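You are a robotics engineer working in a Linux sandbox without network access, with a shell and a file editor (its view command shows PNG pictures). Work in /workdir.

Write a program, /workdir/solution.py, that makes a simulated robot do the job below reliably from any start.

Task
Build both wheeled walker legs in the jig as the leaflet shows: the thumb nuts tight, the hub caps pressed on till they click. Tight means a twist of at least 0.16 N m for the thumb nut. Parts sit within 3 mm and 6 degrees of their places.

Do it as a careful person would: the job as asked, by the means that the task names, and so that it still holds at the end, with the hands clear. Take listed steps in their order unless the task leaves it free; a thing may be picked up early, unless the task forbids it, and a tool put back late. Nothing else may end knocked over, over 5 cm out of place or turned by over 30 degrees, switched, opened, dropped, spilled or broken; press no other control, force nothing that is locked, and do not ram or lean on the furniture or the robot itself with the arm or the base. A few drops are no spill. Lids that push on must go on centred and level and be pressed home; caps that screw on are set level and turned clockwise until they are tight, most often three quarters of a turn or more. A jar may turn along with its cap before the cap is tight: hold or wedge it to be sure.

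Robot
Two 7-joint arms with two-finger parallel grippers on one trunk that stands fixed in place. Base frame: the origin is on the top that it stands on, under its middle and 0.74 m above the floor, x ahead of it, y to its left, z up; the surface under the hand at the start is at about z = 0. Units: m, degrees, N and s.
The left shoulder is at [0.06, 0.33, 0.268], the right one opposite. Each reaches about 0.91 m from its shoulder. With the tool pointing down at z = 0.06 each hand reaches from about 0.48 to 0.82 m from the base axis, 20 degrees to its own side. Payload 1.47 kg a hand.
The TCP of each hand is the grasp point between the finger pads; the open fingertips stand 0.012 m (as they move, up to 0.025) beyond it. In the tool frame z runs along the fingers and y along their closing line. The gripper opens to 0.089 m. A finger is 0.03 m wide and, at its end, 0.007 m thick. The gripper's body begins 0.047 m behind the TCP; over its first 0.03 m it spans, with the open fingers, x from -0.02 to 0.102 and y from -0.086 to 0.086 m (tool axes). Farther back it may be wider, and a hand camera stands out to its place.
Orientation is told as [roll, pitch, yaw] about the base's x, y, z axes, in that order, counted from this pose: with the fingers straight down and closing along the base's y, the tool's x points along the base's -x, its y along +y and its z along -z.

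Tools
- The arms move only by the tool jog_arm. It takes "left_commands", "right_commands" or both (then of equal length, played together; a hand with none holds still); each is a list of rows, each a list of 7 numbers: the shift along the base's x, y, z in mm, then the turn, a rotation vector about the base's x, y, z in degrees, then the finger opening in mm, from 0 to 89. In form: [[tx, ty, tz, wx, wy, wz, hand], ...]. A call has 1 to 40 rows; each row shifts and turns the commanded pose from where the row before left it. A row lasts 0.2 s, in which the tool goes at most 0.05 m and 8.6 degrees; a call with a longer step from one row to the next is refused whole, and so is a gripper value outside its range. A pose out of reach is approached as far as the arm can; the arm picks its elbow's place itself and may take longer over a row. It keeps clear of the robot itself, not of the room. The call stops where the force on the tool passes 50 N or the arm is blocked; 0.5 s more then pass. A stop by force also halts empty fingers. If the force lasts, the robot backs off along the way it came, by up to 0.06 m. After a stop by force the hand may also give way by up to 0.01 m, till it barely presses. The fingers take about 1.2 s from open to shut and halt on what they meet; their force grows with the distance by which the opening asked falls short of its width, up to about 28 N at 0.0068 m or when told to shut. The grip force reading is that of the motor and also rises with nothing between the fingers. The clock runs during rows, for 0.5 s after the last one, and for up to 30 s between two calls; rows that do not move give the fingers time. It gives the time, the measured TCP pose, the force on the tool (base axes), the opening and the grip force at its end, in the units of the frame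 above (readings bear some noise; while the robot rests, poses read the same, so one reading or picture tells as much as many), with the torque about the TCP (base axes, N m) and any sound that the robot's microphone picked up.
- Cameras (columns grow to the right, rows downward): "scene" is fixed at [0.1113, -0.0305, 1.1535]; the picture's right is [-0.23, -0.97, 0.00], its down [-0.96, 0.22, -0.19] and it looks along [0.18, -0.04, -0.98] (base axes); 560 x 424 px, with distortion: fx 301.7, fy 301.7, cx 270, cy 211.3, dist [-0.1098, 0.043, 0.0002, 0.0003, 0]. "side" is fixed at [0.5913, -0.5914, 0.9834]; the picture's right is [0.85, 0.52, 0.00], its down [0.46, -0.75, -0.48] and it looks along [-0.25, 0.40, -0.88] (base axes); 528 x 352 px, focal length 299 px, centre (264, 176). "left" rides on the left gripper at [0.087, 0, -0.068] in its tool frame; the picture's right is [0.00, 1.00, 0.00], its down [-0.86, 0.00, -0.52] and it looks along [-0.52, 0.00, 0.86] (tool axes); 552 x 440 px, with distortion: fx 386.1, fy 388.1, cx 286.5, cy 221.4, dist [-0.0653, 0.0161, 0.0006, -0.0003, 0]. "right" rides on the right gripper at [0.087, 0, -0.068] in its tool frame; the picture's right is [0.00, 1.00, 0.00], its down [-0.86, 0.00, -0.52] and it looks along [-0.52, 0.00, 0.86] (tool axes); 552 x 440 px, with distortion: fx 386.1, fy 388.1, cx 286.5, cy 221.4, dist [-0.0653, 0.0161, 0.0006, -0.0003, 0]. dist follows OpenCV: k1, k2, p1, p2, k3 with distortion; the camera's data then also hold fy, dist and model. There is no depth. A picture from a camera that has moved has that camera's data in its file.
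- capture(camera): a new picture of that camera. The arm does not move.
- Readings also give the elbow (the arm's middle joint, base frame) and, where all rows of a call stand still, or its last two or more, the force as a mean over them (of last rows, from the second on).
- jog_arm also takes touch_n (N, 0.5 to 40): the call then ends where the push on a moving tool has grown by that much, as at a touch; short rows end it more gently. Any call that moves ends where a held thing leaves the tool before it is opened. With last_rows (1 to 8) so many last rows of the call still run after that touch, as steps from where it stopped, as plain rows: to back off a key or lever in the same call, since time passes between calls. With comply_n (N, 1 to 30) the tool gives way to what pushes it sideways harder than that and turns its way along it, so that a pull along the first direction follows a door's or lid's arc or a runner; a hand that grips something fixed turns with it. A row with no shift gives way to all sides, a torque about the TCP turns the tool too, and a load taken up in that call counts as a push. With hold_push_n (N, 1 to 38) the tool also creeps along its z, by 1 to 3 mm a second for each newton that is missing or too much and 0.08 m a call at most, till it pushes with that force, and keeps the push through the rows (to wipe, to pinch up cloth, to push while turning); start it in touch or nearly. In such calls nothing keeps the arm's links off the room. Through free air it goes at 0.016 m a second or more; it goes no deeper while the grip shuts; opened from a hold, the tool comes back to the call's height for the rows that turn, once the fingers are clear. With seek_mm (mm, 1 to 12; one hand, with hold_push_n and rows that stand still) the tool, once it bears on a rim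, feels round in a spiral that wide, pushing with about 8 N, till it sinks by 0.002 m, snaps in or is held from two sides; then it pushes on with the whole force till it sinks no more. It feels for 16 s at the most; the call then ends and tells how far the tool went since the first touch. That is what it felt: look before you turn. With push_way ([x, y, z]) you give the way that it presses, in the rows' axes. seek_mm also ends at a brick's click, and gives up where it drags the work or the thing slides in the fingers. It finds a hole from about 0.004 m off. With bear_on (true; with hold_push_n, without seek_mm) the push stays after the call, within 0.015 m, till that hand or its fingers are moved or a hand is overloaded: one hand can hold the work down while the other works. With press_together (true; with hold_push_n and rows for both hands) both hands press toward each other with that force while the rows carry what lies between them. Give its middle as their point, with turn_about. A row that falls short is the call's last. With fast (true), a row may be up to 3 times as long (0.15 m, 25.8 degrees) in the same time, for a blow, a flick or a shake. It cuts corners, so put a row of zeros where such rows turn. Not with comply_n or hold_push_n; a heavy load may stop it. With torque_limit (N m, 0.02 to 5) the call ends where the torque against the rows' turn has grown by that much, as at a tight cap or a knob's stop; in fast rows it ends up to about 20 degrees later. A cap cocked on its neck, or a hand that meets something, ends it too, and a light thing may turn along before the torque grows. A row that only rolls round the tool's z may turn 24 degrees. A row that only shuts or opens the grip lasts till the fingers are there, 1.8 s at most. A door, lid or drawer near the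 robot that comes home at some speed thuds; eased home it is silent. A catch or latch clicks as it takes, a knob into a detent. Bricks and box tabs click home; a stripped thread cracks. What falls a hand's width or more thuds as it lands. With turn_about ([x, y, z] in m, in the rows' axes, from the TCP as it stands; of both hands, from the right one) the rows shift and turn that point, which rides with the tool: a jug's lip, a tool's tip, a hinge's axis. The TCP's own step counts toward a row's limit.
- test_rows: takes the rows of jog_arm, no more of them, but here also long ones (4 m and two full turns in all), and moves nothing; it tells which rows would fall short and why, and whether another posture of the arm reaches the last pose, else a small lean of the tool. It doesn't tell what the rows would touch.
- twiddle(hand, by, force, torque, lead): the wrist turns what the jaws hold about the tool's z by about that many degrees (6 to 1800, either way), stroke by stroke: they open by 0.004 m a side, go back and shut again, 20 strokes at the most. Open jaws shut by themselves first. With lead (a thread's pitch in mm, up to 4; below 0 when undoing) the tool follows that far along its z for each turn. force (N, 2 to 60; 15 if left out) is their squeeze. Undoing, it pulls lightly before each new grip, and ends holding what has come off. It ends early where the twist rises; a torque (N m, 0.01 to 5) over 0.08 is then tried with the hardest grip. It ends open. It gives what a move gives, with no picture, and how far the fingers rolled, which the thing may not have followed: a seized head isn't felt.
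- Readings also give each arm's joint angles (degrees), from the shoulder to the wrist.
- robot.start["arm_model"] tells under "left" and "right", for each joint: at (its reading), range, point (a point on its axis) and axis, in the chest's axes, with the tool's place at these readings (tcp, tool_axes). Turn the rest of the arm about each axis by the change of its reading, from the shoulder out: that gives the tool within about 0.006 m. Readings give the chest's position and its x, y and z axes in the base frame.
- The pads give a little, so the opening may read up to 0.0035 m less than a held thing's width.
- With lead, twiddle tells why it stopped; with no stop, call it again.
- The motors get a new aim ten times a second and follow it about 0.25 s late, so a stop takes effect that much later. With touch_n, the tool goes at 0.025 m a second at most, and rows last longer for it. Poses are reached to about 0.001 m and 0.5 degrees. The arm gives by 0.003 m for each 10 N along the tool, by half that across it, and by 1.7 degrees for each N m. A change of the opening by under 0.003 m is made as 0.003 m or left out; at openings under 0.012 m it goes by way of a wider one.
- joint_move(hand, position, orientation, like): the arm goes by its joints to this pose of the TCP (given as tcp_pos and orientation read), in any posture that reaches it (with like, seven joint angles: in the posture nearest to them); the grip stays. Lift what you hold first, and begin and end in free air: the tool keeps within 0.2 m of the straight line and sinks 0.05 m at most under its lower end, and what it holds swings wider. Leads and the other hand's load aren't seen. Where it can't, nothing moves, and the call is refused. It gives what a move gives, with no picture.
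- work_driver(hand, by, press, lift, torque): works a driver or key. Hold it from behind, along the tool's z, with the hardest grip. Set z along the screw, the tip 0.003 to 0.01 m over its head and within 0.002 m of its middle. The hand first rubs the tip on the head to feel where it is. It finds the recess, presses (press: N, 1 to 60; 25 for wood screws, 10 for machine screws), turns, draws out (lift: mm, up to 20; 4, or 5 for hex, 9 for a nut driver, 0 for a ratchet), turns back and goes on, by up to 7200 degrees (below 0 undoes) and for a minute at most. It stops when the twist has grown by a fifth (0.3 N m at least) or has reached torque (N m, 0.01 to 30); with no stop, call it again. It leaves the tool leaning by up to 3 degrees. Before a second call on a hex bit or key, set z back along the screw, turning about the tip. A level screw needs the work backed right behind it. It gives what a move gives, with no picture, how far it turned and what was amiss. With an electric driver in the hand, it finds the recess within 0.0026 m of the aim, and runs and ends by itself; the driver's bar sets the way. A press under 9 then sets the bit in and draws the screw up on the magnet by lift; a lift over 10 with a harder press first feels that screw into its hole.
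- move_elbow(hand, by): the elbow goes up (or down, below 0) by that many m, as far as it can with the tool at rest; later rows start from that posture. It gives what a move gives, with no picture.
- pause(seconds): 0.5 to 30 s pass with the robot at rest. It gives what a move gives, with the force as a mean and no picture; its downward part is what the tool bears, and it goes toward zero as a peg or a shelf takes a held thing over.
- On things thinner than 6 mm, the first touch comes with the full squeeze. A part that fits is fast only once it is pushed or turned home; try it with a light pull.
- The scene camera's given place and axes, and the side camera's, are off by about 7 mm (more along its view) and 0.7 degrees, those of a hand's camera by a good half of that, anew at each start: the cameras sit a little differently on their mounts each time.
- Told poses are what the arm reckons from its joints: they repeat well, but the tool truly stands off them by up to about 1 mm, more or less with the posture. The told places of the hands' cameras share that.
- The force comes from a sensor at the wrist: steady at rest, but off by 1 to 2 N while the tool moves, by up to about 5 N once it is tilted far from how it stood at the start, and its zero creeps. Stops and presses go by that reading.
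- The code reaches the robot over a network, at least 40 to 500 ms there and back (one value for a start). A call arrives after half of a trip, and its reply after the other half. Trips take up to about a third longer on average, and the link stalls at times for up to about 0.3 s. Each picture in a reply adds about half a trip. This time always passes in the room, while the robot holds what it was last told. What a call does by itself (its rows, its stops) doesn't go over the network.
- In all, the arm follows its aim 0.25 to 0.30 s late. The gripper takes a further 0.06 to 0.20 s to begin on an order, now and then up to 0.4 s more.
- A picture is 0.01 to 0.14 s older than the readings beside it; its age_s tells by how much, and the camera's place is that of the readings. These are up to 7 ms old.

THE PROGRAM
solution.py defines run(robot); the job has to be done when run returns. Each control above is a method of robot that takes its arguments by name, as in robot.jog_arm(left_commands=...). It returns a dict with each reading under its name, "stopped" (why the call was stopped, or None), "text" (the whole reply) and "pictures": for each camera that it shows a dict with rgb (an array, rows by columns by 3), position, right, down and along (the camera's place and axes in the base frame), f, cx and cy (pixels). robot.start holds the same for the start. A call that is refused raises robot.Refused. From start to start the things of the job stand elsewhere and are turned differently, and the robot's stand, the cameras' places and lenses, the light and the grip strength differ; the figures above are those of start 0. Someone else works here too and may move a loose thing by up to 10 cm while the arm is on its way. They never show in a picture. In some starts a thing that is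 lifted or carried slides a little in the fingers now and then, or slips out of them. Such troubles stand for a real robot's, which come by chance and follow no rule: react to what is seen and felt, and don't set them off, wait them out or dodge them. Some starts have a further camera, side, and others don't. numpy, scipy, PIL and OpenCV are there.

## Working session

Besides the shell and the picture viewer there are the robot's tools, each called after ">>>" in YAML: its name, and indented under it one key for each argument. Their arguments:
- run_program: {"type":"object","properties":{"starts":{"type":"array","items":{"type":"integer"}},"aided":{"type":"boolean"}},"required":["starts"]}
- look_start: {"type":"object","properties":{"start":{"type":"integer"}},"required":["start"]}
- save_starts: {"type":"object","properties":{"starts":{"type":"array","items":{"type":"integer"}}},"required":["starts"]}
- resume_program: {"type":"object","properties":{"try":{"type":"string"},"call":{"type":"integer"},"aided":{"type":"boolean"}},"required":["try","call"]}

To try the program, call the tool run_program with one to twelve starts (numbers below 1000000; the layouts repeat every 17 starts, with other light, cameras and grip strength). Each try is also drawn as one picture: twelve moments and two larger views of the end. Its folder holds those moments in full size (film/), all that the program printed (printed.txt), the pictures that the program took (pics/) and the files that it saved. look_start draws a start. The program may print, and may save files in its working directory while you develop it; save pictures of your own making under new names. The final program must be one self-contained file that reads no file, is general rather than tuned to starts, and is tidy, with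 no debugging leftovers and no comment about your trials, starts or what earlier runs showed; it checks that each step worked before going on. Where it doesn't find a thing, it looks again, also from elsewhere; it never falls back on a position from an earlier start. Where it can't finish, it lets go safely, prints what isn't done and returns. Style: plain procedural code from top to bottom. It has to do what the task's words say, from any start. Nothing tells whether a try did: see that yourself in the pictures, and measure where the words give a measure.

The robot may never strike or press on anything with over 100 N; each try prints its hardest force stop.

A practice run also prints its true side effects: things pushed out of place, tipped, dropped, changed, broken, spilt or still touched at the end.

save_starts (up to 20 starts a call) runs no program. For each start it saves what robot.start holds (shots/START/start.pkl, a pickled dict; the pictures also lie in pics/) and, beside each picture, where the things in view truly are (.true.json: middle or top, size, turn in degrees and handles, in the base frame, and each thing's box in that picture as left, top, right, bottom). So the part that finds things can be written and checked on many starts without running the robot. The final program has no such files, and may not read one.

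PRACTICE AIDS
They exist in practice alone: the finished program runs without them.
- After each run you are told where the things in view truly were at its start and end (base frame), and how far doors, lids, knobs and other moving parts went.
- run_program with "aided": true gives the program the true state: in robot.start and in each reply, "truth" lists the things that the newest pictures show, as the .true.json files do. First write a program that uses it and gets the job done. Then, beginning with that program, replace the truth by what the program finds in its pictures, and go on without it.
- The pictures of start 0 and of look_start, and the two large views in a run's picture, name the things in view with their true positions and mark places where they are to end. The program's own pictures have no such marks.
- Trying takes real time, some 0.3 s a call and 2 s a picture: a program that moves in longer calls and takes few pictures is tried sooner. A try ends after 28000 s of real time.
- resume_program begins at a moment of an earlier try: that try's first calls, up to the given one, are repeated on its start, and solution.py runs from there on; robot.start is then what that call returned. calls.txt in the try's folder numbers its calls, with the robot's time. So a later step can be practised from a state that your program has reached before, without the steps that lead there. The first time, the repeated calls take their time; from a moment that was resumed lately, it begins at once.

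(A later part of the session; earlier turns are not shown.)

```bash
cd /workdir; cat src/a_head.py src/b_arm.py
```

```text
"""Builds two wheeled walker legs in their jig.

The order is the leaflet's, two of each: leg, spacer, bearing, wheel, bearing,
thumb nut, hub cap. Lengths are in metres and angles in degrees unless noted.
"""
from types import SimpleNamespace

import cv2
import numpy as np
from scipy.sparse.csgraph import dijkstra
from scipy.spatial.transform import Rotation

HANDS = ("left", "right")
OTHER = {"left": "right", "right": "left"}
SIDE = {"left": 1.0, "right": -1.0}
UP = np.array([0.0, 0.0, 1.0])
DOWN = np.diag([-1.0, 1.0, -1.0])
HOVER = 0.185

# The jig and a leg, each about its middle, with x pointing away from the axle.
PLATE = np.array([0.1504, 0.1095, 0.012])
POCKET_Y = 0.072
AXLE_X, AXLE_TOP = -0.115, 0.090
HOLES_X = np.arange(5) * 0.025 - 0.015
PEG_PITCH, PEG_SEAT = 0.058, 0.020

# The table's edges, from the middle of the jig, which is screwed to it; walls stand at all but the near one.
TABLE_NEAR, TABLE_FAR, TABLE_SIDE = -0.44, 0.40, 0.632

# How many there are, radius, height, width at the grip, and how far over its foot the fingertips take it.
PARTS = {
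    "leg": SimpleNamespace(count=2, radius=0.016, height=0.028, width=0.0254, hold=0.005),
    "spacer": SimpleNamespace(count=2, radius=0.008, height=0.012, width=0.016, hold=0.003),
    "bearing": SimpleNamespace(count=4, radius=0.011, height=0.007, width=0.022, hold=0.0012),
    "wheel": SimpleNamespace(count=2, radius=0.0625, height=0.036, width=0.046, hold=0.023),
    "nut": SimpleNamespace(count=2, radius=0.013, height=0.0126, width=0.026, hold=0.0035),
    "cap": SimpleNamespace(count=2, radius=0.023, height=0.026, width=0.046, hold=0.008),
    "board": SimpleNamespace(count=2, radius=0.0275, height=0.012),
}

# The leaflet's steps, each with the height at which the part's foot ends.
STEPS = [("leg", 0.012), ("spacer", 0.040), ("bearing", 0.052), ("wheel", 0.054),
         ("bearing", 0.085), ("nut", 0.092), ("cap", 0.084)]

# What is known of the robot and the room; filled in by run().
world = SimpleNamespace()


class Thing(SimpleNamespace):
    """A record that equals only itself."""
    __eq__, __ne__, __hash__ = object.__eq__, object.__ne__, object.__hash__


class Stuck(Exception):
    """The job cannot go on."""


def spin(degrees):
    """The matrix of a turn about the vertical."""
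    c, s = np.cos(np.radians(degrees)), np.sin(np.radians(degrees))
    return np.array([[c, -s, 0], [s, c, 0], [0, 0, 1]])


def turn(vector):
    """The matrix of a rotation vector in radians."""
    return Rotation.from_rotvec(vector).as_matrix()


def wrap(degrees):
    return (degrees + 180.0) % 360.0 - 180.0


def apart(a, b):
    """The distance between two points as seen from above."""
    return float(np.hypot(a[0] - b[0], a[1] - b[1]))


def at_height(p, z):
    return np.array([p[0], p[1], z])


def new_thing(kind, p, yaw=0.0):
    """A thing on the table: p is the middle of its foot."""
    return Thing(kind=kind, p=np.array(p, float), yaw=float(yaw), built=False)


def on_thing(thing, points):
    """Points given in a thing's own axes, in the base frame."""
    return np.asarray(points, float) @ spin(thing.yaw).T + thing.p


def seen_from(thing, points):
    """Points given in the base frame, in a thing's own axes."""
    return (np.asarray(points, float) - thing.p) @ spin(thing.yaw)


# ---------------------------------------------------------------- the arms' shape

SHOULDER = {hand: np.array([0.06, 0.33 * SIDE[hand], 0.268]) for hand in HANDS}
SIGNS = {"left": np.array([-1.0, 1, -1, 1, -1, 1, -1]), "right": np.ones(7)}
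LINK_STEP = np.array([[0, 0, 0], [0, 0, 0], [0, 0, 0.293], [0.0525, 0, 0],
                      [-0.0775, 0, 0.3425], [0, 0, 0], [-0.076, 0, 0.097]])
LOW = np.array([-175.0, -116, -175, -3, -175, -95, -175])
HIGH = np.array([175.0, 118, 175, 181, 175, 178, 175])

# Link, two ends and radius, for the right arm; the left one is its mirror image.
CAPSULES = [
    (0, (0, 0, -0.24), (0, 0, -0.06), 0.064), (0, (0, -0.012, 0), (0, 0, 0), 0.060),
    (1, (0, 0.078, 0), (0, 0.072, 0.13), 0.054), (1, (0, 0, 0.13), (0, 0, 0.23), 0.056),
    (2, (0, 0, -0.06), (0.0525, 0.025, 0), 0.054),
    (3, (0, 0.025, 0), (0, -0.074, 0), 0.052), (3, (0, -0.074, 0), (-0.0775, -0.068, 0.085), 0.050),
    (3, (-0.0775, 0, 0.085), (-0.0775, 0, 0.18), 0.050),
    (4, (0, -0.02, -0.14), (0, -0.062, -0.07), 0.034), (4, (0, -0.062, -0.07), (0, -0.06, 0), 0.034),
    (5, (0, -0.05, 0), (0, 0.018, 0), 0.046), (5, (0, 0.01, 0), (-0.076, 0, -0.015), 0.046),
    (5, (-0.076, 0, -0.015), (-0.076, 0, 0.11), 0.044),
]
# The mast of the overhead camera, between the arms.
MAST = [((0, 0, 0.03), (0, 0, 0.06), 0.050), ((0.06, 0, 0.095), (-0.085, 0, 0.095), 0.036),
        ((0, 0, 0.10), (-0.17, 0, 0.76), 0.028), ((-0.12, -0.04, 0.81), (-0.12, 0.04, 0.81), 0.065)]


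def chain(a, b, radius):
    """Balls (x, y, z, radius) that fill a capsule."""
    a, b = np.array(a, float), np.array(b, float)
    count = 2 + int(np.linalg.norm(b - a) / (0.8 * radius))
    return [(*(a + (b - a) * t), radius) for t in np.linspace(0, 1, count)]


LINK_BALLS = np.array([(link, *ball) for link, *capsule in CAPSULES for ball in chain(*capsule)])
MAST_BALLS = np.array([ball for capsule in MAST for ball in chain(*capsule)])


def tip_depth(opening):
    """How far the fingertips stand beyond the TCP."""
    return float(np.interp(opening, [0, 0.008, 0.018, 0.036, 0.046, 0.060, 0.075, 0.089],
                           [0.0242, 0.0249, 0.0253, 0.0245, 0.0233, 0.0210, 0.0173, 0.0121]))


def gripper_balls(opening):
    """The fingers, the gripper's body and its camera as balls in the tool frame."""
    tip, half = tip_depth(opening), opening / 2
    balls = [(0.093, 0, -0.085, 0.026), (0.095, 0, -0.105, 0.024), (0.055, 0, -0.11, 0.020),
             (-0.045, 0, -0.11, 0.034)]
    for s in (-1, 1):
        balls += [(x, s * (half + 0.0035), tip - back, 0.0045)
                  for x in (-0.011, 0, 0.011) for back in (0.0045, 0.013)]
        balls += [(x, s * (half + 0.006), tip - back, 0.009) for x in (-0.007, 0.007) for back in (0.026, 0.040)]
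        balls += [(0, s * (half + 0.016), tip - 0.056, 0.018), (0, s * (0.040 + 0.3 * opening), -0.062, 0.021),
                  (0, s * 0.02, -0.071, 0.024), (0, s * 0.045, -0.09, 0.025), (0, s * 0.02, -0.11, 0.040)]
    return np.array(balls)


def link_frames(hand, joints):
    """Origins and axes of the seven links and the tool, for each row of joint angles."""
    q = np.radians(np.atleast_2d(joints)) * SIGNS[hand]
    p, R = np.tile(SHOULDER[hand], (len(q), 1)), np.tile(np.eye(3), (len(q), 1, 1))
    origins, axes = np.empty((len(q), 8, 3)), np.empty((len(q), 8, 3, 3))
    for i in range(7):
        p = p + R @ LINK_STEP[i]
        c, s = np.cos(q[:, i, None]), np.sin(q[:, i, None])
        x, y, z = R[:, :, 0], R[:, :, 1], R[:, :, 2]
        R = np.stack([c * x - s * z, y, s * x + c * z] if i % 2 else [c * x + s * y, c * y - s * x, z], 2)
        origins[:, i], axes[:, i] = p, R
    origins[:, 7], axes[:, 7] = p + 0.1498 * R[:, :, 2], R * [-1, -1, 1]
    return origins, axes


def jacobian(hand, origins, axes):
    pivots = np.stack([axes[:, i, :, 1 if i % 2 else 2] for i in range(7)], 1) * SIGNS[hand][:, None]
    return np.concatenate([np.cross(pivots, origins[:, 7:] - origins[:, :7]), 0.25 * pivots], 2).transpose(0, 2, 1)


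def solve_joints(hand, p, R, seeds, rounds=25):
    """Joint angles for tool poses, each near its seed, and which of them were found."""
    q = np.array(np.atleast_2d(seeds), float)
    for k in range(rounds + 1):
        origins, axes = link_frames(hand, q)
        twist = Rotation.from_matrix(R @ axes[:, 7].transpose(0, 2, 1)).as_rotvec()
        error = np.hstack([p - origins[:, 7], 0.25 * twist])
        size = np.linalg.norm(error, axis=1)
        if k == rounds or size.max() < 1e-5:
            break
        J = jacobian(hand, origins, axes)
        damping = (1e-6 + 0.05 * size[:, None, None] ** 2) * np.eye(6)
        step = J.transpose(0, 2, 1) @ np.linalg.solve(J @ J.transpose(0, 2, 1) + damping, error[:, :, None])
        q += np.degrees(step[:, :, 0])
        q[:, ::2] = wrap(q[:, ::2])
        q[:, 1::2] = np.clip(q[:, 1::2], LOW[1::2], HIGH[1::2])
    return q, (size < 3e-4) & (q >= LOW).all(1) & (q <= HIGH).all(1)


def arm_balls(hand, joints, load=None):
    """Centres, radii and link numbers of the balls that cover an arm and what it holds."""
    origins, axes = link_frames(hand, joints)
    tool = gripper_balls(world.opening[hand])
    load = world.load[hand] if load is None else load
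    tool = np.vstack([tool, load])
    link = np.r_[LINK_BALLS[:, 0], np.full(len(tool), 7)].astype(int)
    local = np.vstack([LINK_BALLS[:, 1:4] * [1, SIGNS[hand][0], 1], tool[:, :3]])
    centres = origins[:, link] + np.einsum("nbij,bj->nbi", axes[:, link], local)
    return centres, np.r_[LINK_BALLS[:, 4], tool[:, 3]], link


# ---------------------------------------------------------------- keeping clear

def ball_gap(centres, radii, others, other_radii):
    """For each set of balls, the least gap to the other balls."""
    a, b = centres.astype(np.float32), others.astype(np.float32)
    square = (a * a).sum(-1)[..., :, None] + (b * b).sum(-1)[..., None, :] - 2 * a @ np.swapaxes(b, -1, -2)
    return ((np.sqrt(np.maximum(square, 0)) - other_radii.astype(np.float32)).min(-1) - radii).min(-1)


def room_gap(centres, radii):
    """For each set of balls, the least gap to the walls, the leaflet and the mast."""
    gap = np.minimum(TABLE_SIDE - np.abs(centres[..., 1] - world.jig.p[1]), TABLE_FAR + world.jig.p[0] - centres[..., 0])
    x, y, z = np.moveaxis(seen_from(world.leaflet, centres), -1, 0)
    over, beside = np.maximum(0.587 * z - 0.81 * x, z - 0.27), np.abs(y) - world.leaflet.half_width
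    leaflet = np.hypot(np.maximum(over, 0), np.maximum(beside, 0)) + np.minimum(np.maximum(over, beside), 0)
    gap = (np.minimum(gap, leaflet) - radii).min(-1)
    return np.minimum(gap, ball_gap(centres, radii, MAST_BALLS[:, :3], MAST_BALLS[:, 3]))


def footprints(things):
    """Rows of x, y, yaw, half length, half width, corner radius and top for what stands on the table."""
    jig = world.jig
    rows = [(*jig.p[:2], jig.yaw, *PLATE[:2], 0, PLATE[2])]
    rows += [(*on_thing(jig, (x, y, 0))[:2], jig.yaw, 0.024, 0.028, 0, 0.026)
             for x in (-0.123, 0.123) for y in (-POCKET_Y, POCKET_Y)]
    for thing in things:
        x, y, z = thing.p
        if thing.kind == "board":
            rows.append((x, y, thing.yaw, 0.085, 0.0275, 0, 0.012))
            rows += [(*on_thing(thing, (k * PEG_PITCH, 0, 0))[:2], 0, 0, 0, 0.004, 0.026) for k in (-1, 0, 1)]
        elif thing.kind == "leg":
            rows.append((x, y, thing.yaw, 0.135, 0.016, 0, z + 0.028))
            rows.append((*on_thing(thing, (AXLE_X, 0, 0))[:2], 0, 0, 0, 0.004, z + AXLE_TOP))
        else:
            rows.append((x, y, 0, 0, 0, PARTS[thing.kind].radius, z + PARTS[thing.kind].height))
    return np.array(rows)


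def table_gap(centres, radii, prints):
    """For each set of balls, the least gap to the footprints."""
    dx, dy = centres[..., 0, None] - prints[:, 0], centres[..., 1, None] - prints[:, 1]
    c, s = np.cos(np.radians(prints[:, 2])), np.sin(np.radians(prints[:, 2]))
    u, v = np.abs(c * dx + s * dy) - prints[:, 3], np.abs(c * dy - s * dx) - prints[:, 4]
    aside = np.hypot(np.maximum(u, 0), np.maximum(v, 0)) + np.minimum(np.maximum(u, v), 0) - prints[:, 5]
    over = centres[..., 2, None] - prints[:, 6]
    gap = np.hypot(np.maximum(aside, 0), np.maximum(over, 0)) + np.minimum(np.maximum(aside, over), 0)
    return (gap.min(-1) - radii).min(-1)


def arm_gap(hand, joints, others=(), aloft=False):
    """For each posture, the least gap to the room, to itself and to the other arm in the given postures.

    With aloft the whole hand also has to stay above all that stands on the table.
    """
    centres, radii, link = arm_balls(hand, joints)
    moving = np.arange(len(link)) > np.flatnonzero(link == 0)[-3]
    gap = room_gap(centres[:, moving], radii[moving])
    for near, far in ((link <= 1, link >= 4), (link == 2, link >= 5), ((link == 3) | (link == 4), link == 7)):
        own = ball_gap(centres[:, near], radii[near], centres[:, far], radii[far])
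        gap = np.minimum(gap, 2 * own + 0.012)
    high = (link >= 2) & ((link < 5) | aloft)
    gap = np.minimum(gap, (centres[:, high, 2] - radii[high]).min(1) - 0.105)
    theirs, their_radii, their_link = arm_balls(OTHER[hand], others if len(others) else np.zeros(7))
    fixed = (their_link == 0) | (len(others) > 0)
    for posture in theirs:
        gap = np.minimum(gap, ball_gap(centres, radii, posture[fixed], their_radii[fixed]))
    return gap


# ---------------------------------------------------------------- readings and straight moves

def tool_axes(yaw, tilt=0.0):
    """Tool axes with the fingers down, tilted about their closing line and then turned."""
    return Rotation.from_euler("yz", [tilt, yaw], degrees=True).as_matrix() @ DOWN


def tcp(hand):
    return np.array(world.now[hand + "_tcp_pos"], float)


def axes_of(hand):
    return Rotation.from_euler("xyz", world.now[hand + "_orientation"], degrees=True).as_matrix() @ DOWN


def joints_of(hand):
    return np.array(world.now[hand + "_joint angles"], float)


def width_of(hand):
    return float(world.now[hand + "_gripper_width"])


def lift_force(hand):
    return float(world.now[hand + "_wrist_force"][2])


def call(name, **arguments):
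    """Makes a call of the robot and keeps its readings."""
    world.now = getattr(world.robot, name)(**arguments)
    world.heard += world.now["text"].lower()
    return world.now


def jog(hand, rows, **options):
    """Plays rows of (shift, turn) with the fingers' present order; tells why it stopped, if it did."""
    rows = [[float(v) for v in (*np.multiply(shift, 1000), *twist, world.opening[hand] * 1000)]
            for shift, twist in rows]
    return call("jog_arm", **{hand + "_commands": rows}, **options)["stopped"]


def glide(hand, p, R=None, step=0.025, **options):
    """Moves the tool along a straight line."""
    shift = np.asarray(p) - tcp(hand)
    twist = np.zeros(3) if R is None else Rotation.from_matrix(R @ axes_of(hand).T).as_rotvec(degrees=True)
    count = int(np.clip(np.ceil(max(np.linalg.norm(shift) / step, np.linalg.norm(twist) / 6)), 1, 40))
    return jog(hand, [(shift / count, twist / count)] * count, **options)


def settle(hand, p, R):
    """Moves to a pose and corrects what is left over."""
    for _ in range(4):
        stopped = glide(hand, p, R)
        twist = Rotation.from_matrix(R @ axes_of(hand).T).magnitude()
        if stopped or (np.linalg.norm(tcp(hand) - p) < 0.00025 and twist < 0.005):
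            break
    return not stopped and np.linalg.norm(tcp(hand) - p) < 0.001


def set_fingers(hand, opening):
    world.opening[hand] = float(np.clip(opening, 0, 0.089))
    if abs(width_of(hand) - world.opening[hand]) > 0.0015:
        jog(hand, [(np.zeros(3), np.zeros(3))])


def rise(hand, z=HOVER):
    if tcp(hand)[2] < z - 0.001:
        glide(hand, at_height(tcp(hand), z))


# ---------------------------------------------------------------- choosing postures and ways

def choose_posture(hand, poses, top=None, wrist_room=20.0):
    """The best of the tool poses (position, axes, penalty), and the joint angles to reach it with.

    With top, the arm is to come straight down on the pose from that height, and the angles are those up there.
    """
    places, turns, penalties = (np.array(column) for column in zip(*poses))
    now, rng = joints_of(hand), world.rng
    pick = rng.integers(len(poses), size=420)
    seeds = rng.uniform(LOW, HIGH, (len(pick), 7))
    seeds[:300] = now + rng.normal(size=(300, 7)) * [35, 20, 35, 20, 35, 20, 100]
    seeds[150:300, 4] += 180 * rng.integers(2, size=150)
    best = None
    for spread in (14.0, 6.0, 0.0):
        q, found = solve_joints(hand, places[pick], turns[pick], seeds)
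        q, pick = q[found], pick[found]
        if not len(q):
            break
        gap, slack, ease = np.ones(len(q)), np.full(len(q), 90.0), np.ones(len(q))
        for share in (0.0,) if top is None else (0.0, 0.3, 0.65, 1.0):
            if share:
                above = places[pick] + UP * share * np.maximum(top - places[pick, 2:], 0)
                raised, found = solve_joints(hand, above, turns[pick], q, 6)
                gap[~found | (np.abs(raised - q).max(1) > 30)] = -1
                q = raised
            gap = np.minimum(gap, arm_gap(hand, q))
            slack = np.minimum(slack, (np.minimum(q - LOW, HIGH - q) - np.eye(7)[6] * (wrist_room - 4)).min(1))
            ease = np.minimum(ease, np.linalg.svd(jacobian(hand, *link_frames(hand, q)), compute_uv=False)[:, -1])
        cost = (penalties[pick] + (np.abs(q - now) * [1, 1, 1, 0.5, 0.7, 0.5, 0.2]).sum(1) / 150
                + 8 * np.clip(1 - gap / 0.055, 0, None) ** 2 + 2 * np.clip(1 - slack / 20, 0, None) ** 2
                + 4 * np.clip(1 - ease / 0.09, 0, None) ** 2)
        fits = (gap > 0.012) & (slack > 4) & (ease > 0.02)
        order = np.argsort(cost + 50 * ~fits)[:12]
        if fits[order[0]] and (best is None or cost[order[0]] < best.cost):
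            k = order[0]
            best = SimpleNamespace(hand=hand, cost=cost[k], joints=q[k], p=places[pick[k]], R=turns[pick[k]],
                                   gap=gap[k])
        parents = rng.choice(order, 110)
        seeds = q[parents] + rng.normal(size=(110, 7)) * spread
        pick = np.where(rng.random(110) < 0.3, rng.integers(len(poses), size=110), pick[parents])
    return best


def between(a, b):
    return np.linspace(a, b, 2 + int(np.abs(b - a).max() / 3))


def find_way(hand, goal, others):
    """Postures that lead from the present one to the goal, with straight joint moves between them."""
    start = joints_of(hand)
    ends = arm_gap(hand, [start, goal], others, aloft=True)
    carrying = len(world.load[hand]) > 0
    lean = np.minimum(np.cos(np.radians(40 if carrying else 110)),
                      -link_frames(hand, [start, goal])[1][:, 7, 2, 2].max() - 0.05)

    def free(q, margin):
        from_ends = np.stack([np.abs(q - end).max(1) for end in (start, goal)], 1)
        needed = np.minimum(margin, (ends - 0.003 + from_ends * 0.0004).min(1))
        return (arm_gap(hand, q, others, aloft=True) > needed) & (-link_frames(hand, q)[1][:, 7, 2, 2] > lean)

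    if free(between(start, goal), 0.028).all():
        return [start, goal]
    for margin, spread in ((0.028, 25), (0.022, 45), (0.014, 70)):
        nodes = start + world.rng.random((700, 1)) * (goal - start)
        nodes += world.rng.normal(size=(700, 7)) * spread * world.rng.uniform(0.3, 1.2, (700, 1))
        origins, axes = link_frames(hand, nodes[:350])
        yaws = np.degrees(np.arctan2(-axes[:, 7, 1, 0], -axes[:, 7, 0, 0]))
        places = np.maximum(origins[:, 7], [-1, -1, HOVER + 0.02])
        nodes[:350] = solve_joints(hand, places, np.array([tool_axes(yaw) for yaw in yaws]), nodes[:350], 10)[0]
        nodes = nodes[((nodes > LOW + 5) & (nodes < HIGH - 5)).all(1)]
        nodes = np.vstack([start, goal, nodes[free(nodes, margin + 0.006)][:160]])
        lengths = np.linalg.norm((nodes[:, None] - nodes) * [1, 1, 1, 0.8, 0.6, 0.6, 0.3], axis=2) + 15
        checked = set()
        for _ in range(250):
            before = dijkstra(lengths, indices=0, return_predecessors=True)[1]
            if before[1] < 0:
                break
            way = [1]
            while way[0] != 0:
                way.insert(0, before[way[0]])
            for a, b in zip(way, way[1:]):
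                if (a, b) not in checked and not free(between(nodes[a], nodes[b]), margin).all():
                    lengths[a, b] = lengths[b, a] = 0
                    break
                checked.add((a, b))
            else:
                return list(nodes[way])
    return None


def follow(hand, way):
    """Takes the arm along a way, in pieces over which the tool goes nearly straight."""
    for a, b in zip(way, way[1:]):
        path = link_frames(hand, np.linspace(a, b, 21))[0][:, 7]
        bow = np.linalg.norm(path - np.linspace(path[0], path[-1], 21), axis=1).max()
        sag = min(path[0, 2], path[-1, 2]) - path[:, 2].min()
        for q in np.linspace(a, b, 2 + int(max(bow / 0.13, sag / 0.03)))[1:]:
            origins, axes = link_frames(hand, q)
            angles = Rotation.from_matrix(axes[0, 7] @ DOWN).as_euler("xyz", degrees=True)
            try:
                reply = call("joint_move", hand=hand, position=origins[0, 7].tolist(),
                             orientation=angles.tolist(), like=q.tolist())
            except world.robot.Refused as refusal:
                print("REFUSED", hand, np.round(q), refusal)
                return False
            if reply["stopped"] or np.abs(joints_of(hand) - q).max() > 25:
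                print("OFF", hand, np.round(q), joints_of(hand), reply["stopped"])
                return False
    return True


def make_room(hand, busy):
    """Parks an arm where it is clear of the other arm's postures."""
    rng, now = world.rng, joints_of(hand)
    rise(hand)
    places = rng.uniform([0.15, 0.12, 0.22], [0.62, 0.62, 0.45], (500, 3)) * [1, SIDE[hand], 1]
    turns = np.array([tool_axes(yaw) for yaw in rng.uniform(-180, 180, 500)])
    q, found = solve_joints(hand, places, turns, now + rng.normal(size=(500, 7)) * [40, 20, 40, 20, 30, 20, 20])
    q = q[found & ((q > LOW + 12) & (q < HIGH - 12)).all(1)]
    q = q[arm_gap(hand, q, aloft=True) > 0.03]
    centres, radii, link = arm_balls(hand, q)
    theirs, their_radii, _ = arm_balls(OTHER[hand], busy)
    moving = link > 0
    away = np.min([ball_gap(centres[:, moving], radii[moving], posture, their_radii) for posture in theirs], 0)
    cost = (np.abs(q - now)[:, :6].sum(1) / 200 + 8 * np.clip(1 - away / 0.16, 0, None) ** 2
            + 3 * np.clip(1 - arm_gap(hand, q) / 0.06, 0, None))
    for goal in q[np.argsort(cost)[:4]]:
        way = find_way(hand, goal, [joints_of(OTHER[hand])])
        if way and follow(hand, way):
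            return True
    return False


def travel(plan):
    """Brings the arm into a planned posture, with the other arm out of its way."""
    hand, other = plan.hand, OTHER[plan.hand]
    rise(hand)
    for _ in range(3):
        way = find_way(hand, plan.joints, ())
        if way is None:
            return False
        busy = np.vstack([between(a, b)[::4] for a, b in zip(way, way[1:])]
                         + [plan.joints, solve_joints(hand, plan.p, plan.R, plan.joints)[0]])
        centres, radii, _ = arm_balls(hand, busy)
        theirs, their_radii, link = arm_balls(other, joints_of(other))
        if ball_gap(centres, radii, theirs[0, link > 0], their_radii[link > 0]).min() < 0.07:
            make_room(other, busy)
        way = find_way(hand, plan.joints, [joints_of(other)])
        if way and arm_gap(hand, busy[-2:], [joints_of(other)]).min() > 0.008 and follow(hand, way):
            return True
    return False
```

```bash
cd /workdir; cat src/c_vision.py src/d_find.py
```

```text
# ---------------------------------------------------------------- pictures

CAMERA_AT = np.array([0.0866, 0.0, -0.068])
CAMERA_AXES = np.array([[0, -0.8562, -0.5166], [1, 0, 0], [0, -0.5166, 0.8562]])
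CAMERA_AXES /= np.linalg.norm(CAMERA_AXES, axis=0)

# Weights on the logarithms of red, green and blue.
RED, YELLOW, BLUE = np.array([1.0, -1, 0]), np.array([0.5, 0.5, -1]), np.array([-1.0, 0, 1])
BRIGHT, WHITE = np.ones(3) / 3, np.array([0.0, 0, 1])


def circle(radius, z, count=40):
    a = np.arange(count) * 2 * np.pi / count
    return np.c_[radius * np.cos(a), radius * np.sin(a), np.full(count, z)]


def lathe(*rings):
    return np.vstack([circle(radius, z) for radius, z in rings])


def box(x0, x1, y0, y1, z0, z1):
    return np.array([[x, y, z] for x in (x0, x1) for y in (y0, y1) for z in (z0, z1)], float)


def jig_blocks():
    """The corners of the twelve red blocks, each with its lead-in towards the leg."""
    def block(inner, sign, a, b, order):
        profile = [(0, 0.012), (0.0108, 0.012), (0.0108, 0.0258), (0.0028, 0.0258), (0, 0.0219)]
        return np.array([[inner + sign * u, w, z] for u, z in profile for w in (a, b)])[:, order]

    blocks = []
    for y in (-POCKET_Y, POCKET_Y):
        for s in (-1, 1):
            blocks.append(block(y + s * 0.0169, s, -0.1296, -0.0999, [1, 0, 2]))
            blocks.append(block(y + s * 0.0149, s, 0.1113, 0.1329, [1, 0, 2]))
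        blocks.append(block(-0.1357, -1, y - 0.0119, y + 0.0119, [0, 1, 2]))
        blocks.append(block(0.1360, 1, y - 0.0098, y + 0.0098, [0, 1, 2]))
    return blocks


# Each look is a list of convex shapes, with the tint that is stronger inside than outside.
LOOKS = {
    "jig": [(box(-PLATE[0], PLATE[0], -PLATE[1], PLATE[1], 0, PLATE[2]), -BLUE)] + [(b, RED) for b in jig_blocks()],
    "leg": [(circle(0.0034, 0.0266, 16) + [x, 0, 0], -BRIGHT) for x in HOLES_X],
    "spacer": [(lathe((0.0079, 0), (0.0079, 0.012)), None), (circle(0.0045, 0.012), -BRIGHT)],
    "bearing": [(circle(0.0093, 0.007), RED), (circle(0.0064, 0.007), -RED)],
    "wheel": [(circle(0.0506, 0.0248, 80), -BRIGHT), (circle(0.005, 0.0305), -BRIGHT)],
    "nut": [(lathe((0.0128, 0.003), (0.0128, 0.0126)), YELLOW), (circle(0.0041, 0.0126), -BRIGHT)],
    "cap": [(lathe((0.023, 0), (0.0229, 0.0224), (0.0219, 0.024)), BLUE)],
    "board": [(box(-0.085, 0.085, -0.0275, 0.0275, 0, 0.012), -BLUE)],
    "leaflet": [(np.array([[x, y, z] for x, z in ((0, 0.002), (0.188, 0.265)) for y in (-0.21, 0.21)]), BRIGHT)],
}


def project(view, points):
    """The pixels of points in the base frame."""
    local = (np.asarray(points) - view.p) @ view.R
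    depth = np.maximum(local[..., 2], 1e-3)
    x, y, k = np.clip(local[..., 0] / depth, -3, 3), np.clip(local[..., 1] / depth, -3, 3), view.dist
    r2 = x * x + y * y
    gain = 1 + r2 * (k[0] + r2 * k[1])
    return view.centre + view.focal * np.stack([x * gain + 2 * k[2] * x * y + k[3] * (r2 + 2 * x * x),
                                                y * gain + k[2] * (r2 + 2 * y * y) + 2 * k[3] * x * y], -1)


def pixels(image, uv, outside=0.0):
    uv = np.asarray(uv, np.float32)
    grid = uv if uv.ndim == 3 else uv.reshape(1, -1, 2)
    values = cv2.remap(image, grid[..., 0], grid[..., 1], cv2.INTER_LINEAR, borderValue=(outside,) * 3)
    return values if uv.ndim == 3 else values[0]


def mounted(view, mount):
    """The view with its camera placed on the tool by the given correction."""
    return SimpleNamespace(**{**vars(view), "p": view.tool_p + view.tool_R @ (CAMERA_AT + mount[:3]),
                              "R": view.tool_R @ CAMERA_AXES @ turn(mount[3:])})


def robot_mask(view, hand):
    """1 where the robot does not stand in the picture's way."""
    clear = np.ones(view.rgb.shape[:2], np.uint8)
    clear[:3], clear[-3:], clear[:, :3], clear[:, -3:] = 0, 0, 0, 0
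    balls = [MAST_BALLS]
    for arm in HANDS:
        centres, radii, link = arm_balls(arm, joints_of(arm), np.zeros((0, 4)))
        balls.append(np.c_[centres[0], radii][(link < 5) | (arm != hand)])
    sphere = lathe((0.55, -0.9), (0.9, -0.55), (1.05, 0), (0.9, 0.55), (0.55, 0.9))[::3]
    shapes = [ball[:3] + sphere * ball[3] for ball in np.vstack(balls)]
    if hand in HANDS:
        half, tip = width_of(hand) / 2, tip_depth(width_of(hand))
        for s in (-1, 1):
            for reach, front, back in ((0.009, 0.002, -0.02), (0.015, -0.016, -0.045), (0.04, -0.034, -0.06)):
                finger = box(-0.0175, 0.0175, s * (half - 0.002), s * (half + reach), tip + back, tip + front)
                shapes.append(finger @ view.tool_R.T + view.tool_p)
    for shape in shapes:
        shape = shape[(shape - view.p) @ view.R[:, 2] > 0.02]
        if len(shape) > 3:
            cv2.fillConvexPoly(clear, cv2.convexHull(project(view, shape).round().astype(np.int32)), 0)
    return clear.astype(np.float32)


def make_view(picture, camera):
    """A picture with its camera's place, taken at the present readings."""
    axes = Rotation.from_matrix(np.array([picture["right"], picture["down"], picture["along"]], float).T)
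    view = SimpleNamespace(
        rgb=cv2.GaussianBlur(np.asarray(picture["rgb"], np.float32), (0, 0), 0.6), camera=camera,
        p=np.array(picture["position"], float), R=axes.as_matrix(),
        focal=np.array([picture["f"], picture.get("fy", picture["f"])]),
        centre=np.array([picture["cx"], picture["cy"]]), dist=np.array(picture.get("dist", np.zeros(5))))
    if camera in HANDS:
        view.tool_p, view.tool_R = tcp(camera), view.R @ CAMERA_AXES.T
        view = mounted(view, world.mount[camera])
    view.clear = robot_mask(view, camera)
    return view


def look(hand):
    call("pause", seconds=0.5)
    return make_view(world.robot.capture(camera=hand)["pictures"][hand], hand)


# ---------------------------------------------------------------- fitting outlines to edges

def outline(view, corners):
    """Points along a convex shape's outline, as weights on its corners, and their outward normals."""
    uv = project(view, corners)
    first = cv2.convexHull(uv.astype(np.float32), returnPoints=False)[:, 0]
    second = np.roll(first, -1)
    sides = uv[second] - uv[first]
    lengths = np.linalg.norm(sides, axis=1) + 1e-9
    ends = np.cumsum(lengths)
    along = np.linspace(0, ends[-1], int(np.clip(ends[-1] / 2.5, 16, 120)), endpoint=False)
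    side = np.minimum(np.searchsorted(ends, along, "right"), len(first) - 1)
    share = ((ends[side] - along) / lengths[side])[:, None]
    pick = np.eye(len(corners))
    weights = share * pick[first[side]] + (1 - share) * pick[second[side]]
    return weights, np.c_[sides[side, 1], -sides[side, 0]] / lengths[side, None]


def find_edges(view, uv, normals, tint, reach):
    """Where the tint falls off along each normal, in pixels; by how much; and whether that is in view."""
    steps = np.arange(-reach - 2, reach + 2.01, 0.5)
    line = uv[:, None] + steps[:, None] * normals[:, None]
    rgb = pixels(view.rgb, line)
    log = np.log(rgb + 4)
    fall = log[:, 2:-6] - log[:, 6:-2]
    fall = np.linalg.norm(fall, axis=2) if tint is None else fall @ tint
    best = np.argmax(fall * (1 - 0.4 * (steps[4:-4] / reach) ** 2), 1)
    rows = np.arange(len(uv))
    across = rgb[rows[:, None], best[:, None] + np.arange(9)]
    jump = across[:, 0] - across[:, -1]
    inside = np.einsum("nkc,nc->nk", across - across[:, -1:], jump) / (np.sum(jump * jump, 1)[:, None] + 1e-6)
    offsets = steps[best] + 0.5 * (np.clip(inside, 0, 1).sum(1) - 0.5)
    return offsets, fall[rows, best], pixels(view.clear, line).min(1) > 0.99


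def fit(scene, start, spread, reaches):
    """Fits numbers so that the shapes which scene(numbers) lists as (view, corners, tint) lie on their edges.

    Gives the numbers, and for each shape the share of its outline that is in view and the share found there.
    """
    start, spread = np.array(start, float), np.array(spread, float)
    x = start.copy()
    for reach in reaches:
        marks, in_view = [], []
        for view, corners, tint in scene(x):
            weights, normals = outline(view, corners)
            uv = project(view, weights @ corners)
            offsets, strength, seen = find_edges(view, uv, normals, tint, reach)
            keep = seen & (strength > 0.07)
            marks.append((weights[keep], normals[keep], (uv + offsets[:, None] * normals)[keep]))
            in_view.append((seen.mean(), max(seen.sum(), 1)))

        def misses(numbers):
            return [np.sum((project(view, weights @ corners) - edges) * normals, 1) if len(edges) else np.zeros(0)
                    for (view, corners, _), (weights, normals, edges) in zip(scene(numbers), marks)]

        miss = np.concatenate(misses(x))
        slopes = np.array([np.concatenate(misses(x + 1e-3 * nudge)) - miss for nudge in np.diag(spread)]).T * 1e3
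        step = np.zeros(len(x))
        for _ in range(6):
            trust = 4 / (1 + ((miss + slopes @ step) / (0.22 * reach)) ** 2)
            step = -np.linalg.solve(slopes.T @ (slopes * trust[:, None]) + np.eye(len(x)),
                                    slopes.T @ (trust * miss) + (x - start) / spread)
        x = x + spread * step
    found = [np.sum(np.abs(miss) < 0.9) / count for miss, (_, count) in zip(misses(x), in_view)]
    return x, np.array([share for share, _ in in_view]), np.array(found)


def refine(views, thing, shapes=None, reaches=(8, 4, 2.5, 2), rise_spread=1e-6):
    """The thing fitted to the views, with the share of its outline that was found as its match."""
    shapes = LOOKS[thing.kind] if shapes is None else shapes

    def scene(x):
        placed = [(corners @ spin(x[3]).T + x[:3], tint) for corners, tint in shapes]
        return [(view, corners, tint) for view in views for corners, tint in placed]

    turned = thing.kind in ("jig", "leg", "board", "leaflet")
    x, seen, found = fit(scene, [*thing.p, thing.yaw], [0.005, 0.005, rise_spread, 3 if turned else 1e-6], reaches)
    fitted = new_thing(thing.kind, x[:3], x[3])
    fitted.seen, fitted.match = seen.mean(), float(seen @ found / max(seen.sum(), 1e-6))
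    return fitted


# ---------------------------------------------------------------- spotting things in a picture

CELL = 0.0015


def ring_probes(inner, outer, tint, scale, count=12):
    return [(a[:2], b[:2], tint / scale) for a, b in zip(circle(inner, 0, count), circle(outer, 0, count))]


def border_probes(half_x, half_y, margin, tint, scale):
    probes = []
    for s in (-1, 1):
        probes += [((x, s * (half_y - margin)), (x, s * (half_y + margin)), tint / scale)
                   for x in np.linspace(margin - half_x, half_x - margin, 6)]
        probes += [((s * (half_x - margin), y), (s * (half_x + margin), y), tint / scale)
                   for y in np.linspace(margin - half_y, half_y - margin, 4)]
    return probes


def leg_probes():
    holes = [((x, 0), (x + s * 0.009, 0), -BRIGHT / 0.5) for x in HOLES_X for s in (-1, 1)]
    return holes + [((x, s * 0.007), (x, s * 0.034), -BRIGHT / 0.3) for x in (-0.128, -0.102, 0.122) for s in (-1, 1)]


def jig_probes():
    middles = [block.mean(0)[:2] for block in jig_blocks()]
    blocks = [(m, (np.sign(m[0]) * 0.085, m[1]), RED / 0.35) for m in middles]
    return border_probes(*PLATE[:2], 0.014, -BLUE, 0.35) + 2 * blocks


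# The height at which a thing is sought, its possible yaws, and pairs of points of which the first has more of a tint.
PROBES = {
    "jig": (0.020, np.arange(-16, 17, 2), jig_probes()),
    "board": (0.012, np.arange(0, 180, 5), border_probes(0.085, 0.0275, 0.009, -BLUE, 0.5)),
    "leg": (0.0266, np.arange(0, 360, 3), leg_probes()),
    "wheel": (0.025, [0], ring_probes(0.042, 0.056, -BRIGHT, 0.5, 24)),
    "cap": (0.022, [0], ring_probes(0.015, 0.040, BLUE, 0.5)),
    "nut": (0.011, [0], ring_probes(0.009, 0.022, YELLOW, 0.5) + ring_probes(0, 0.009, -BRIGHT, 0.4, 4)),
    "bearing": (0.007, [0], ring_probes(0.0078, 0.0145, RED, 0.2) + ring_probes(0.0078, 0.003, RED, 0.2, 8)),
    "spacer": (0.012, [0], ring_probes(0.006, 0.014, WHITE, 0.2) + ring_probes(0.006, 0, WHITE, 0.4, 6)),
}


def in_plain_view(view, points):
    """Whether points are in the picture, near enough, not seen at a flat angle and not behind the robot."""
    rays = points - view.p
    distance = np.linalg.norm(rays, axis=-1)
    steep = (-rays[..., 2] > 0.55 * distance) & (rays @ view.R[:, 2] > 0.6 * distance)
    return steep & (pixels(view.clear, project(view, points)) > 0.99)


def spot(view, kind, foot=0.0, least=0.6, area=None):
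    """Places in a picture that look like a kind of thing standing at a height, best first.

    area is the (lowest, highest) x and y of the thing's middle; else all that the camera sees is searched.
    """
    height, yaws, probes = PROBES[kind]
    margin = int(max(np.linalg.norm(point) for probe in probes for point in probe[:2]) / CELL) + 2
    if area is None:
        coarse = np.dstack([*np.mgrid[-0.3:1.0:0.02, -1.0:1.0:0.02], np.full((65, 100), foot + height)])
        seen = coarse[in_plain_view(view, coarse)][:, :2]
        if not len(seen):
            return []
        area = seen.min(0) - 0.02, seen.max(0) + 0.02
    xs, ys = (low + CELL * np.arange(-margin, margin + (high - low) / CELL) for low, high in zip(*area))
    points = np.dstack([*np.meshgrid(xs, ys, indexing="ij"), np.full((len(xs), len(ys)), foot + height)])
    log = np.log(pixels(view.rgb, project(view, points)) + 4)
    plain = in_plain_view(view, points)
    tints = {tuple(tint): np.where(plain, log @ tint, np.nan).astype(np.float32) for _, _, tint in probes}

    def shifted(tint, point, yaw):
        i, j = margin + np.round(spin(yaw)[:2, :2] @ point / CELL).astype(int)
        return tints[tuple(tint)][i:i + len(xs) - 2 * margin, j:j + len(ys) - 2 * margin]

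    best = np.zeros((len(xs) - 2 * margin, len(ys) - 2 * margin), np.float32)
    best_yaw = best.copy()
    for yaw in yaws:
        total, count = np.zeros_like(best), np.zeros_like(best)
        for inside, outside, tint in probes:
            contrast = np.clip(shifted(tint, inside, yaw) - shifted(tint, outside, yaw), -1, 1)
            known = contrast == contrast
            np.add(total, contrast, out=total, where=known)
            count += known
        score = cv2.GaussianBlur(total / np.maximum(count, (0.4 if kind == "jig" else 0.9) * len(probes)), (0, 0), 0.7)
        best_yaw[score > best], best = yaw, np.maximum(best, score)
    things = []
    while best.max() > least and len(things) < 6:
        i, j = np.unravel_index(np.argmax(best), best.shape)
        things.append(new_thing(kind, (xs[i + margin], ys[j + margin], foot), best_yaw[i, j]))
        things[-1].score = float(best[i, j])
        cv2.circle(best, (int(j), int(i)), int(0.6 * margin), 0, -1)
    return things


def find_jig(views):
    """The jig, from the picture that shows it best."""
    area = [0.1, -0.4], [0.7, 0.4]
    seen = [(jig.score + 0.1 * (view.camera in HANDS), k, jig)
            for k, view in enumerate(views) for jig in spot(view, "jig", least=0.8, area=area)[:1]]
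    if not seen:
        return None
    _, k, jig = max(seen)
    if views[k].camera in HANDS:
        jig = refine(views[k:k + 1], jig, reaches=(12, 8, 4, 2.5), rise_spread=0.006)
    return new_thing("jig", at_height(jig.p, 0), jig.yaw)


def find_leaflet(views):
    """The leaflet behind the jig; where the views leave its place in doubt, it counts as wider."""
    guesses = [new_thing("leaflet", on_thing(world.jig, (x, y, 0)))
               for x in (0.175, 0.195) for y in np.arange(-0.1, 0.11, 0.02)]
    fits = [refine(views, guess, reaches=(14, 8, 4, 2.5)) for guess in guesses if views]
    fits = sorted((f for f in fits if f.match > 0.5), key=lambda f: -f.match)
    if fits and all(f.match < fits[0].match - 0.04 for f in fits if apart(f.p, fits[0].p) > 0.02):
        fits[0].half_width = 0.222
        return fits[0]
    leaflet = new_thing("leaflet", on_thing(world.jig, (0.17, 0, 0)))
    leaflet.half_width = 0.30
    return leaflet


# ---------------------------------------------------------------- knowing where things lie

def loose(kind):
    return [thing for thing in world.things if thing.kind == kind and not thing.built]


def missing(kind):
    return PARTS[kind].count - sum(thing.kind == kind for thing in world.things)


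def over_jig(points, margin=0.0):
    return (np.abs(seen_from(world.jig, points)[..., :2]) < PLATE[:2] + margin).all(-1)


def on_table(points, margin=0.0):
    """Whether points lie over the table, and not over the leaflet or the robot's feet."""
    x, y, _ = np.moveaxis(points - world.jig.p, -1, 0)
    inside = (x > TABLE_NEAR + margin) & (x < TABLE_FAR - margin) & (np.abs(y) < TABLE_SIDE - margin)
    u, v, _ = np.moveaxis(seen_from(world.leaflet, points), -1, 0)
    inside &= (u < -margin) | (np.abs(v) > 0.21 + margin)
    for foot, radius in ((SHOULDER["left"], 0.06), (SHOULDER["right"], 0.06), (np.zeros(3), 0.04)):
        inside &= np.linalg.norm((points - foot)[..., :2], axis=-1) > radius + margin
    return inside


def behind_leaflet(view, points):
    """Whether the leaflet stands between the camera and points."""
    way = view.p + np.linspace(0.3, 1, 15).reshape(-1, *[1] * np.ndim(points)) * (points - view.p)
    x, y, z = np.moveaxis(seen_from(world.leaflet, way), -1, 0)
    return ((np.abs(y) < 0.215) & (z < 0.27) & (0.587 * z < 0.81 * x + 0.005)).any(0)


def rim_of(thing, margin=0.0):
    """Points round a thing, at its top."""
    part, half = PARTS[thing.kind], {"leg": 0.12, "board": 0.06}.get(thing.kind, 0)
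    ring = circle(part.radius + margin, part.height, 12)
    return on_thing(thing, ring + np.sign(ring) * [half, 0, 0])


def shows(view, thing):
    rim = rim_of(thing, 0.006)
    return in_plain_view(view, rim).all() and not behind_leaflet(view, rim).any()


def sightings(view, kind, foot, area=None):
    """The things of a kind that a hand's picture shows beyond doubt."""
    things = []
    for guess in spot(view, kind, foot, 0.72, area):
        if on_table(guess.p) and not behind_leaflet(view, guess.p):
            thing = refine([view], guess)
            if thing.match > (0.85 if kind == "leg" else 0.6) and thing.seen > 0.7:
                things.append(thing)
    return things


def notice(view):
    """Brings the list of things up to date with a hand's picture."""
    for kind in ("board", "leg", "wheel", "cap", "nut", "bearing", "spacer"):
        fresh = []
        if kind in ("bearing", "spacer"):
            pegs = [on_thing(board, (k * PEG_PITCH, 0, PEG_SEAT)) for board in loose("board") for k in (-1, 0, 1)]
            for peg in pegs:
                fresh += sightings(view, kind, PEG_SEAT, (peg[:2] - 0.008, peg[:2] + 0.008))[:1]
        else:
            fresh = [thing for thing in sightings(view, kind, 0.0) if not over_jig(thing.p)]
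        for thing in loose(kind):
            replaced = any(apart(thing.p, other.p) < 2 * PARTS[kind].radius for other in fresh)
            if replaced or (shows(view, thing) and refine([view], thing).match < 0.45):
                world.things.remove(thing)
        world.things += fresh
        for thing in loose(kind)[:max(-missing(kind), 0)]:
            world.things.remove(thing)


# ---------------------------------------------------------------- looking round

def best_plan(hands, poses, **options):
    plans = [choose_posture(hand, poses, **options) for hand in hands]
    return min((plan for plan in plans if plan), key=lambda plan: plan.cost, default=None)


def calibrate(hand):
    """Finds how the camera sits on a hand from views of the jig all round, and gives those views."""
    views = []
    set_fingers(hand, 0.089)
    for z, first in ((HOVER, 0), (0.09, 60)):
        for yaw in range(first, 360, 120):
            poses = [(on_thing(world.jig, (x, y, z)), tool_axes(yaw + more), 20 * abs(x + 0.04) + abs(more) / 15)
                     for x in (-0.04, -0.01, 0.02) for y in (-0.02, 0.02) for more in (-30, -15, 0, 15, 30)]
            plan = choose_posture(hand, poses, top=HOVER)
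            if plan and travel(plan) and not glide(hand, plan.p, plan.R):
                views.append(look(hand))
    rise(hand)
    if len(views) < 3:
        raise Stuck(f"the {hand} hand cannot look at the jig")

    def scene(x):
        placed = [(corners @ spin(x[8]).T + [x[6], x[7], 0], tint) for corners, tint in LOOKS["jig"]]
        return [(moved, corners, tint) for moved in (mounted(view, x[:6]) for view in views) for corners, tint in placed]

    spread = [0.006] * 3 + [0.012] * 3 + [0.006, 0.006, 1.0]
    x, seen, found = fit(scene, [*np.zeros(6), *world.jig.p[:2], world.jig.yaw], spread, (20, 14, 9, 5, 3, 2, 2))
    if seen @ found < 0.6 * seen.sum():
        raise Stuck(f"the {hand} camera's views do not fit the jig")
    world.mount[hand], world.jig = x[:6], new_thing("jig", (x[6], x[7], 0), x[8])
    return [mounted(view, x[:6]) for view in views]


def survey(kinds, views, near=None, rounds=18):
    """Looks at the parts of the table that the views show least, until no thing of these kinds is missing."""
    grid = np.dstack([*np.mgrid[-0.42:0.4:0.03, -0.6:0.61:0.03], np.zeros((28, 41))]).reshape(-1, 3) + world.jig.p
    grid = grid[on_table(grid, 0.01)]
    if near is None:
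        x, y, _ = (grid - world.jig.p).T
        likely = np.exp(-(x / 0.3) ** 4 - (y / 0.55) ** 4) * ~over_jig(grid) + 0.01
    else:
        likely = np.exp(-np.sum((grid - near)[:, :2] ** 2, 1) / 0.15 ** 2) + 0.02
    stands = [(at_height(p, z), tool_axes(yaw)) for p in grid[::7] for z in (0.22, 0.29) for yaw in range(0, 360, 30)]
    aims = np.array([p - R[:, 0] * 0.3 * (p[2] - 0.15) for p, R in stands])
    covers = np.exp(-(np.sum((aims[:, None] - grid)[..., :2] ** 2, 2) / 0.15 ** 2) ** 2)
    for _ in range(rounds):
        sought = [kind for kind in kinds if missing(kind) > 0]
        if not sought:
            return
        ring = circle(0.09 if {"leg", "board", "wheel"} & set(sought) else 0.03, 0.02, 8) + grid[:, None]
        times = sum((in_plain_view(view, ring) & ~behind_leaflet(view, ring)).all(1) for view in views)
        gain = covers @ (likely * 0.1 ** times)
        gain /= gain.max()
        plan = None
        for least in (0.75, 0.45, 0.2):
            good = np.flatnonzero(gain > least)
            plan = plan or best_plan(HANDS, [(*stands[k], 8 * (1 - gain[k])) for k in good])
        if plan is None:
            return
        likely = likely * (1 - 0.5 * np.exp(-np.sum((grid - plan.p)[:, :2] ** 2, 1) / 0.12 ** 2))
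        set_fingers(plan.hand, 0.089)
        if travel(plan):
            views.append(look(plan.hand))
            notice(views[-1])
```

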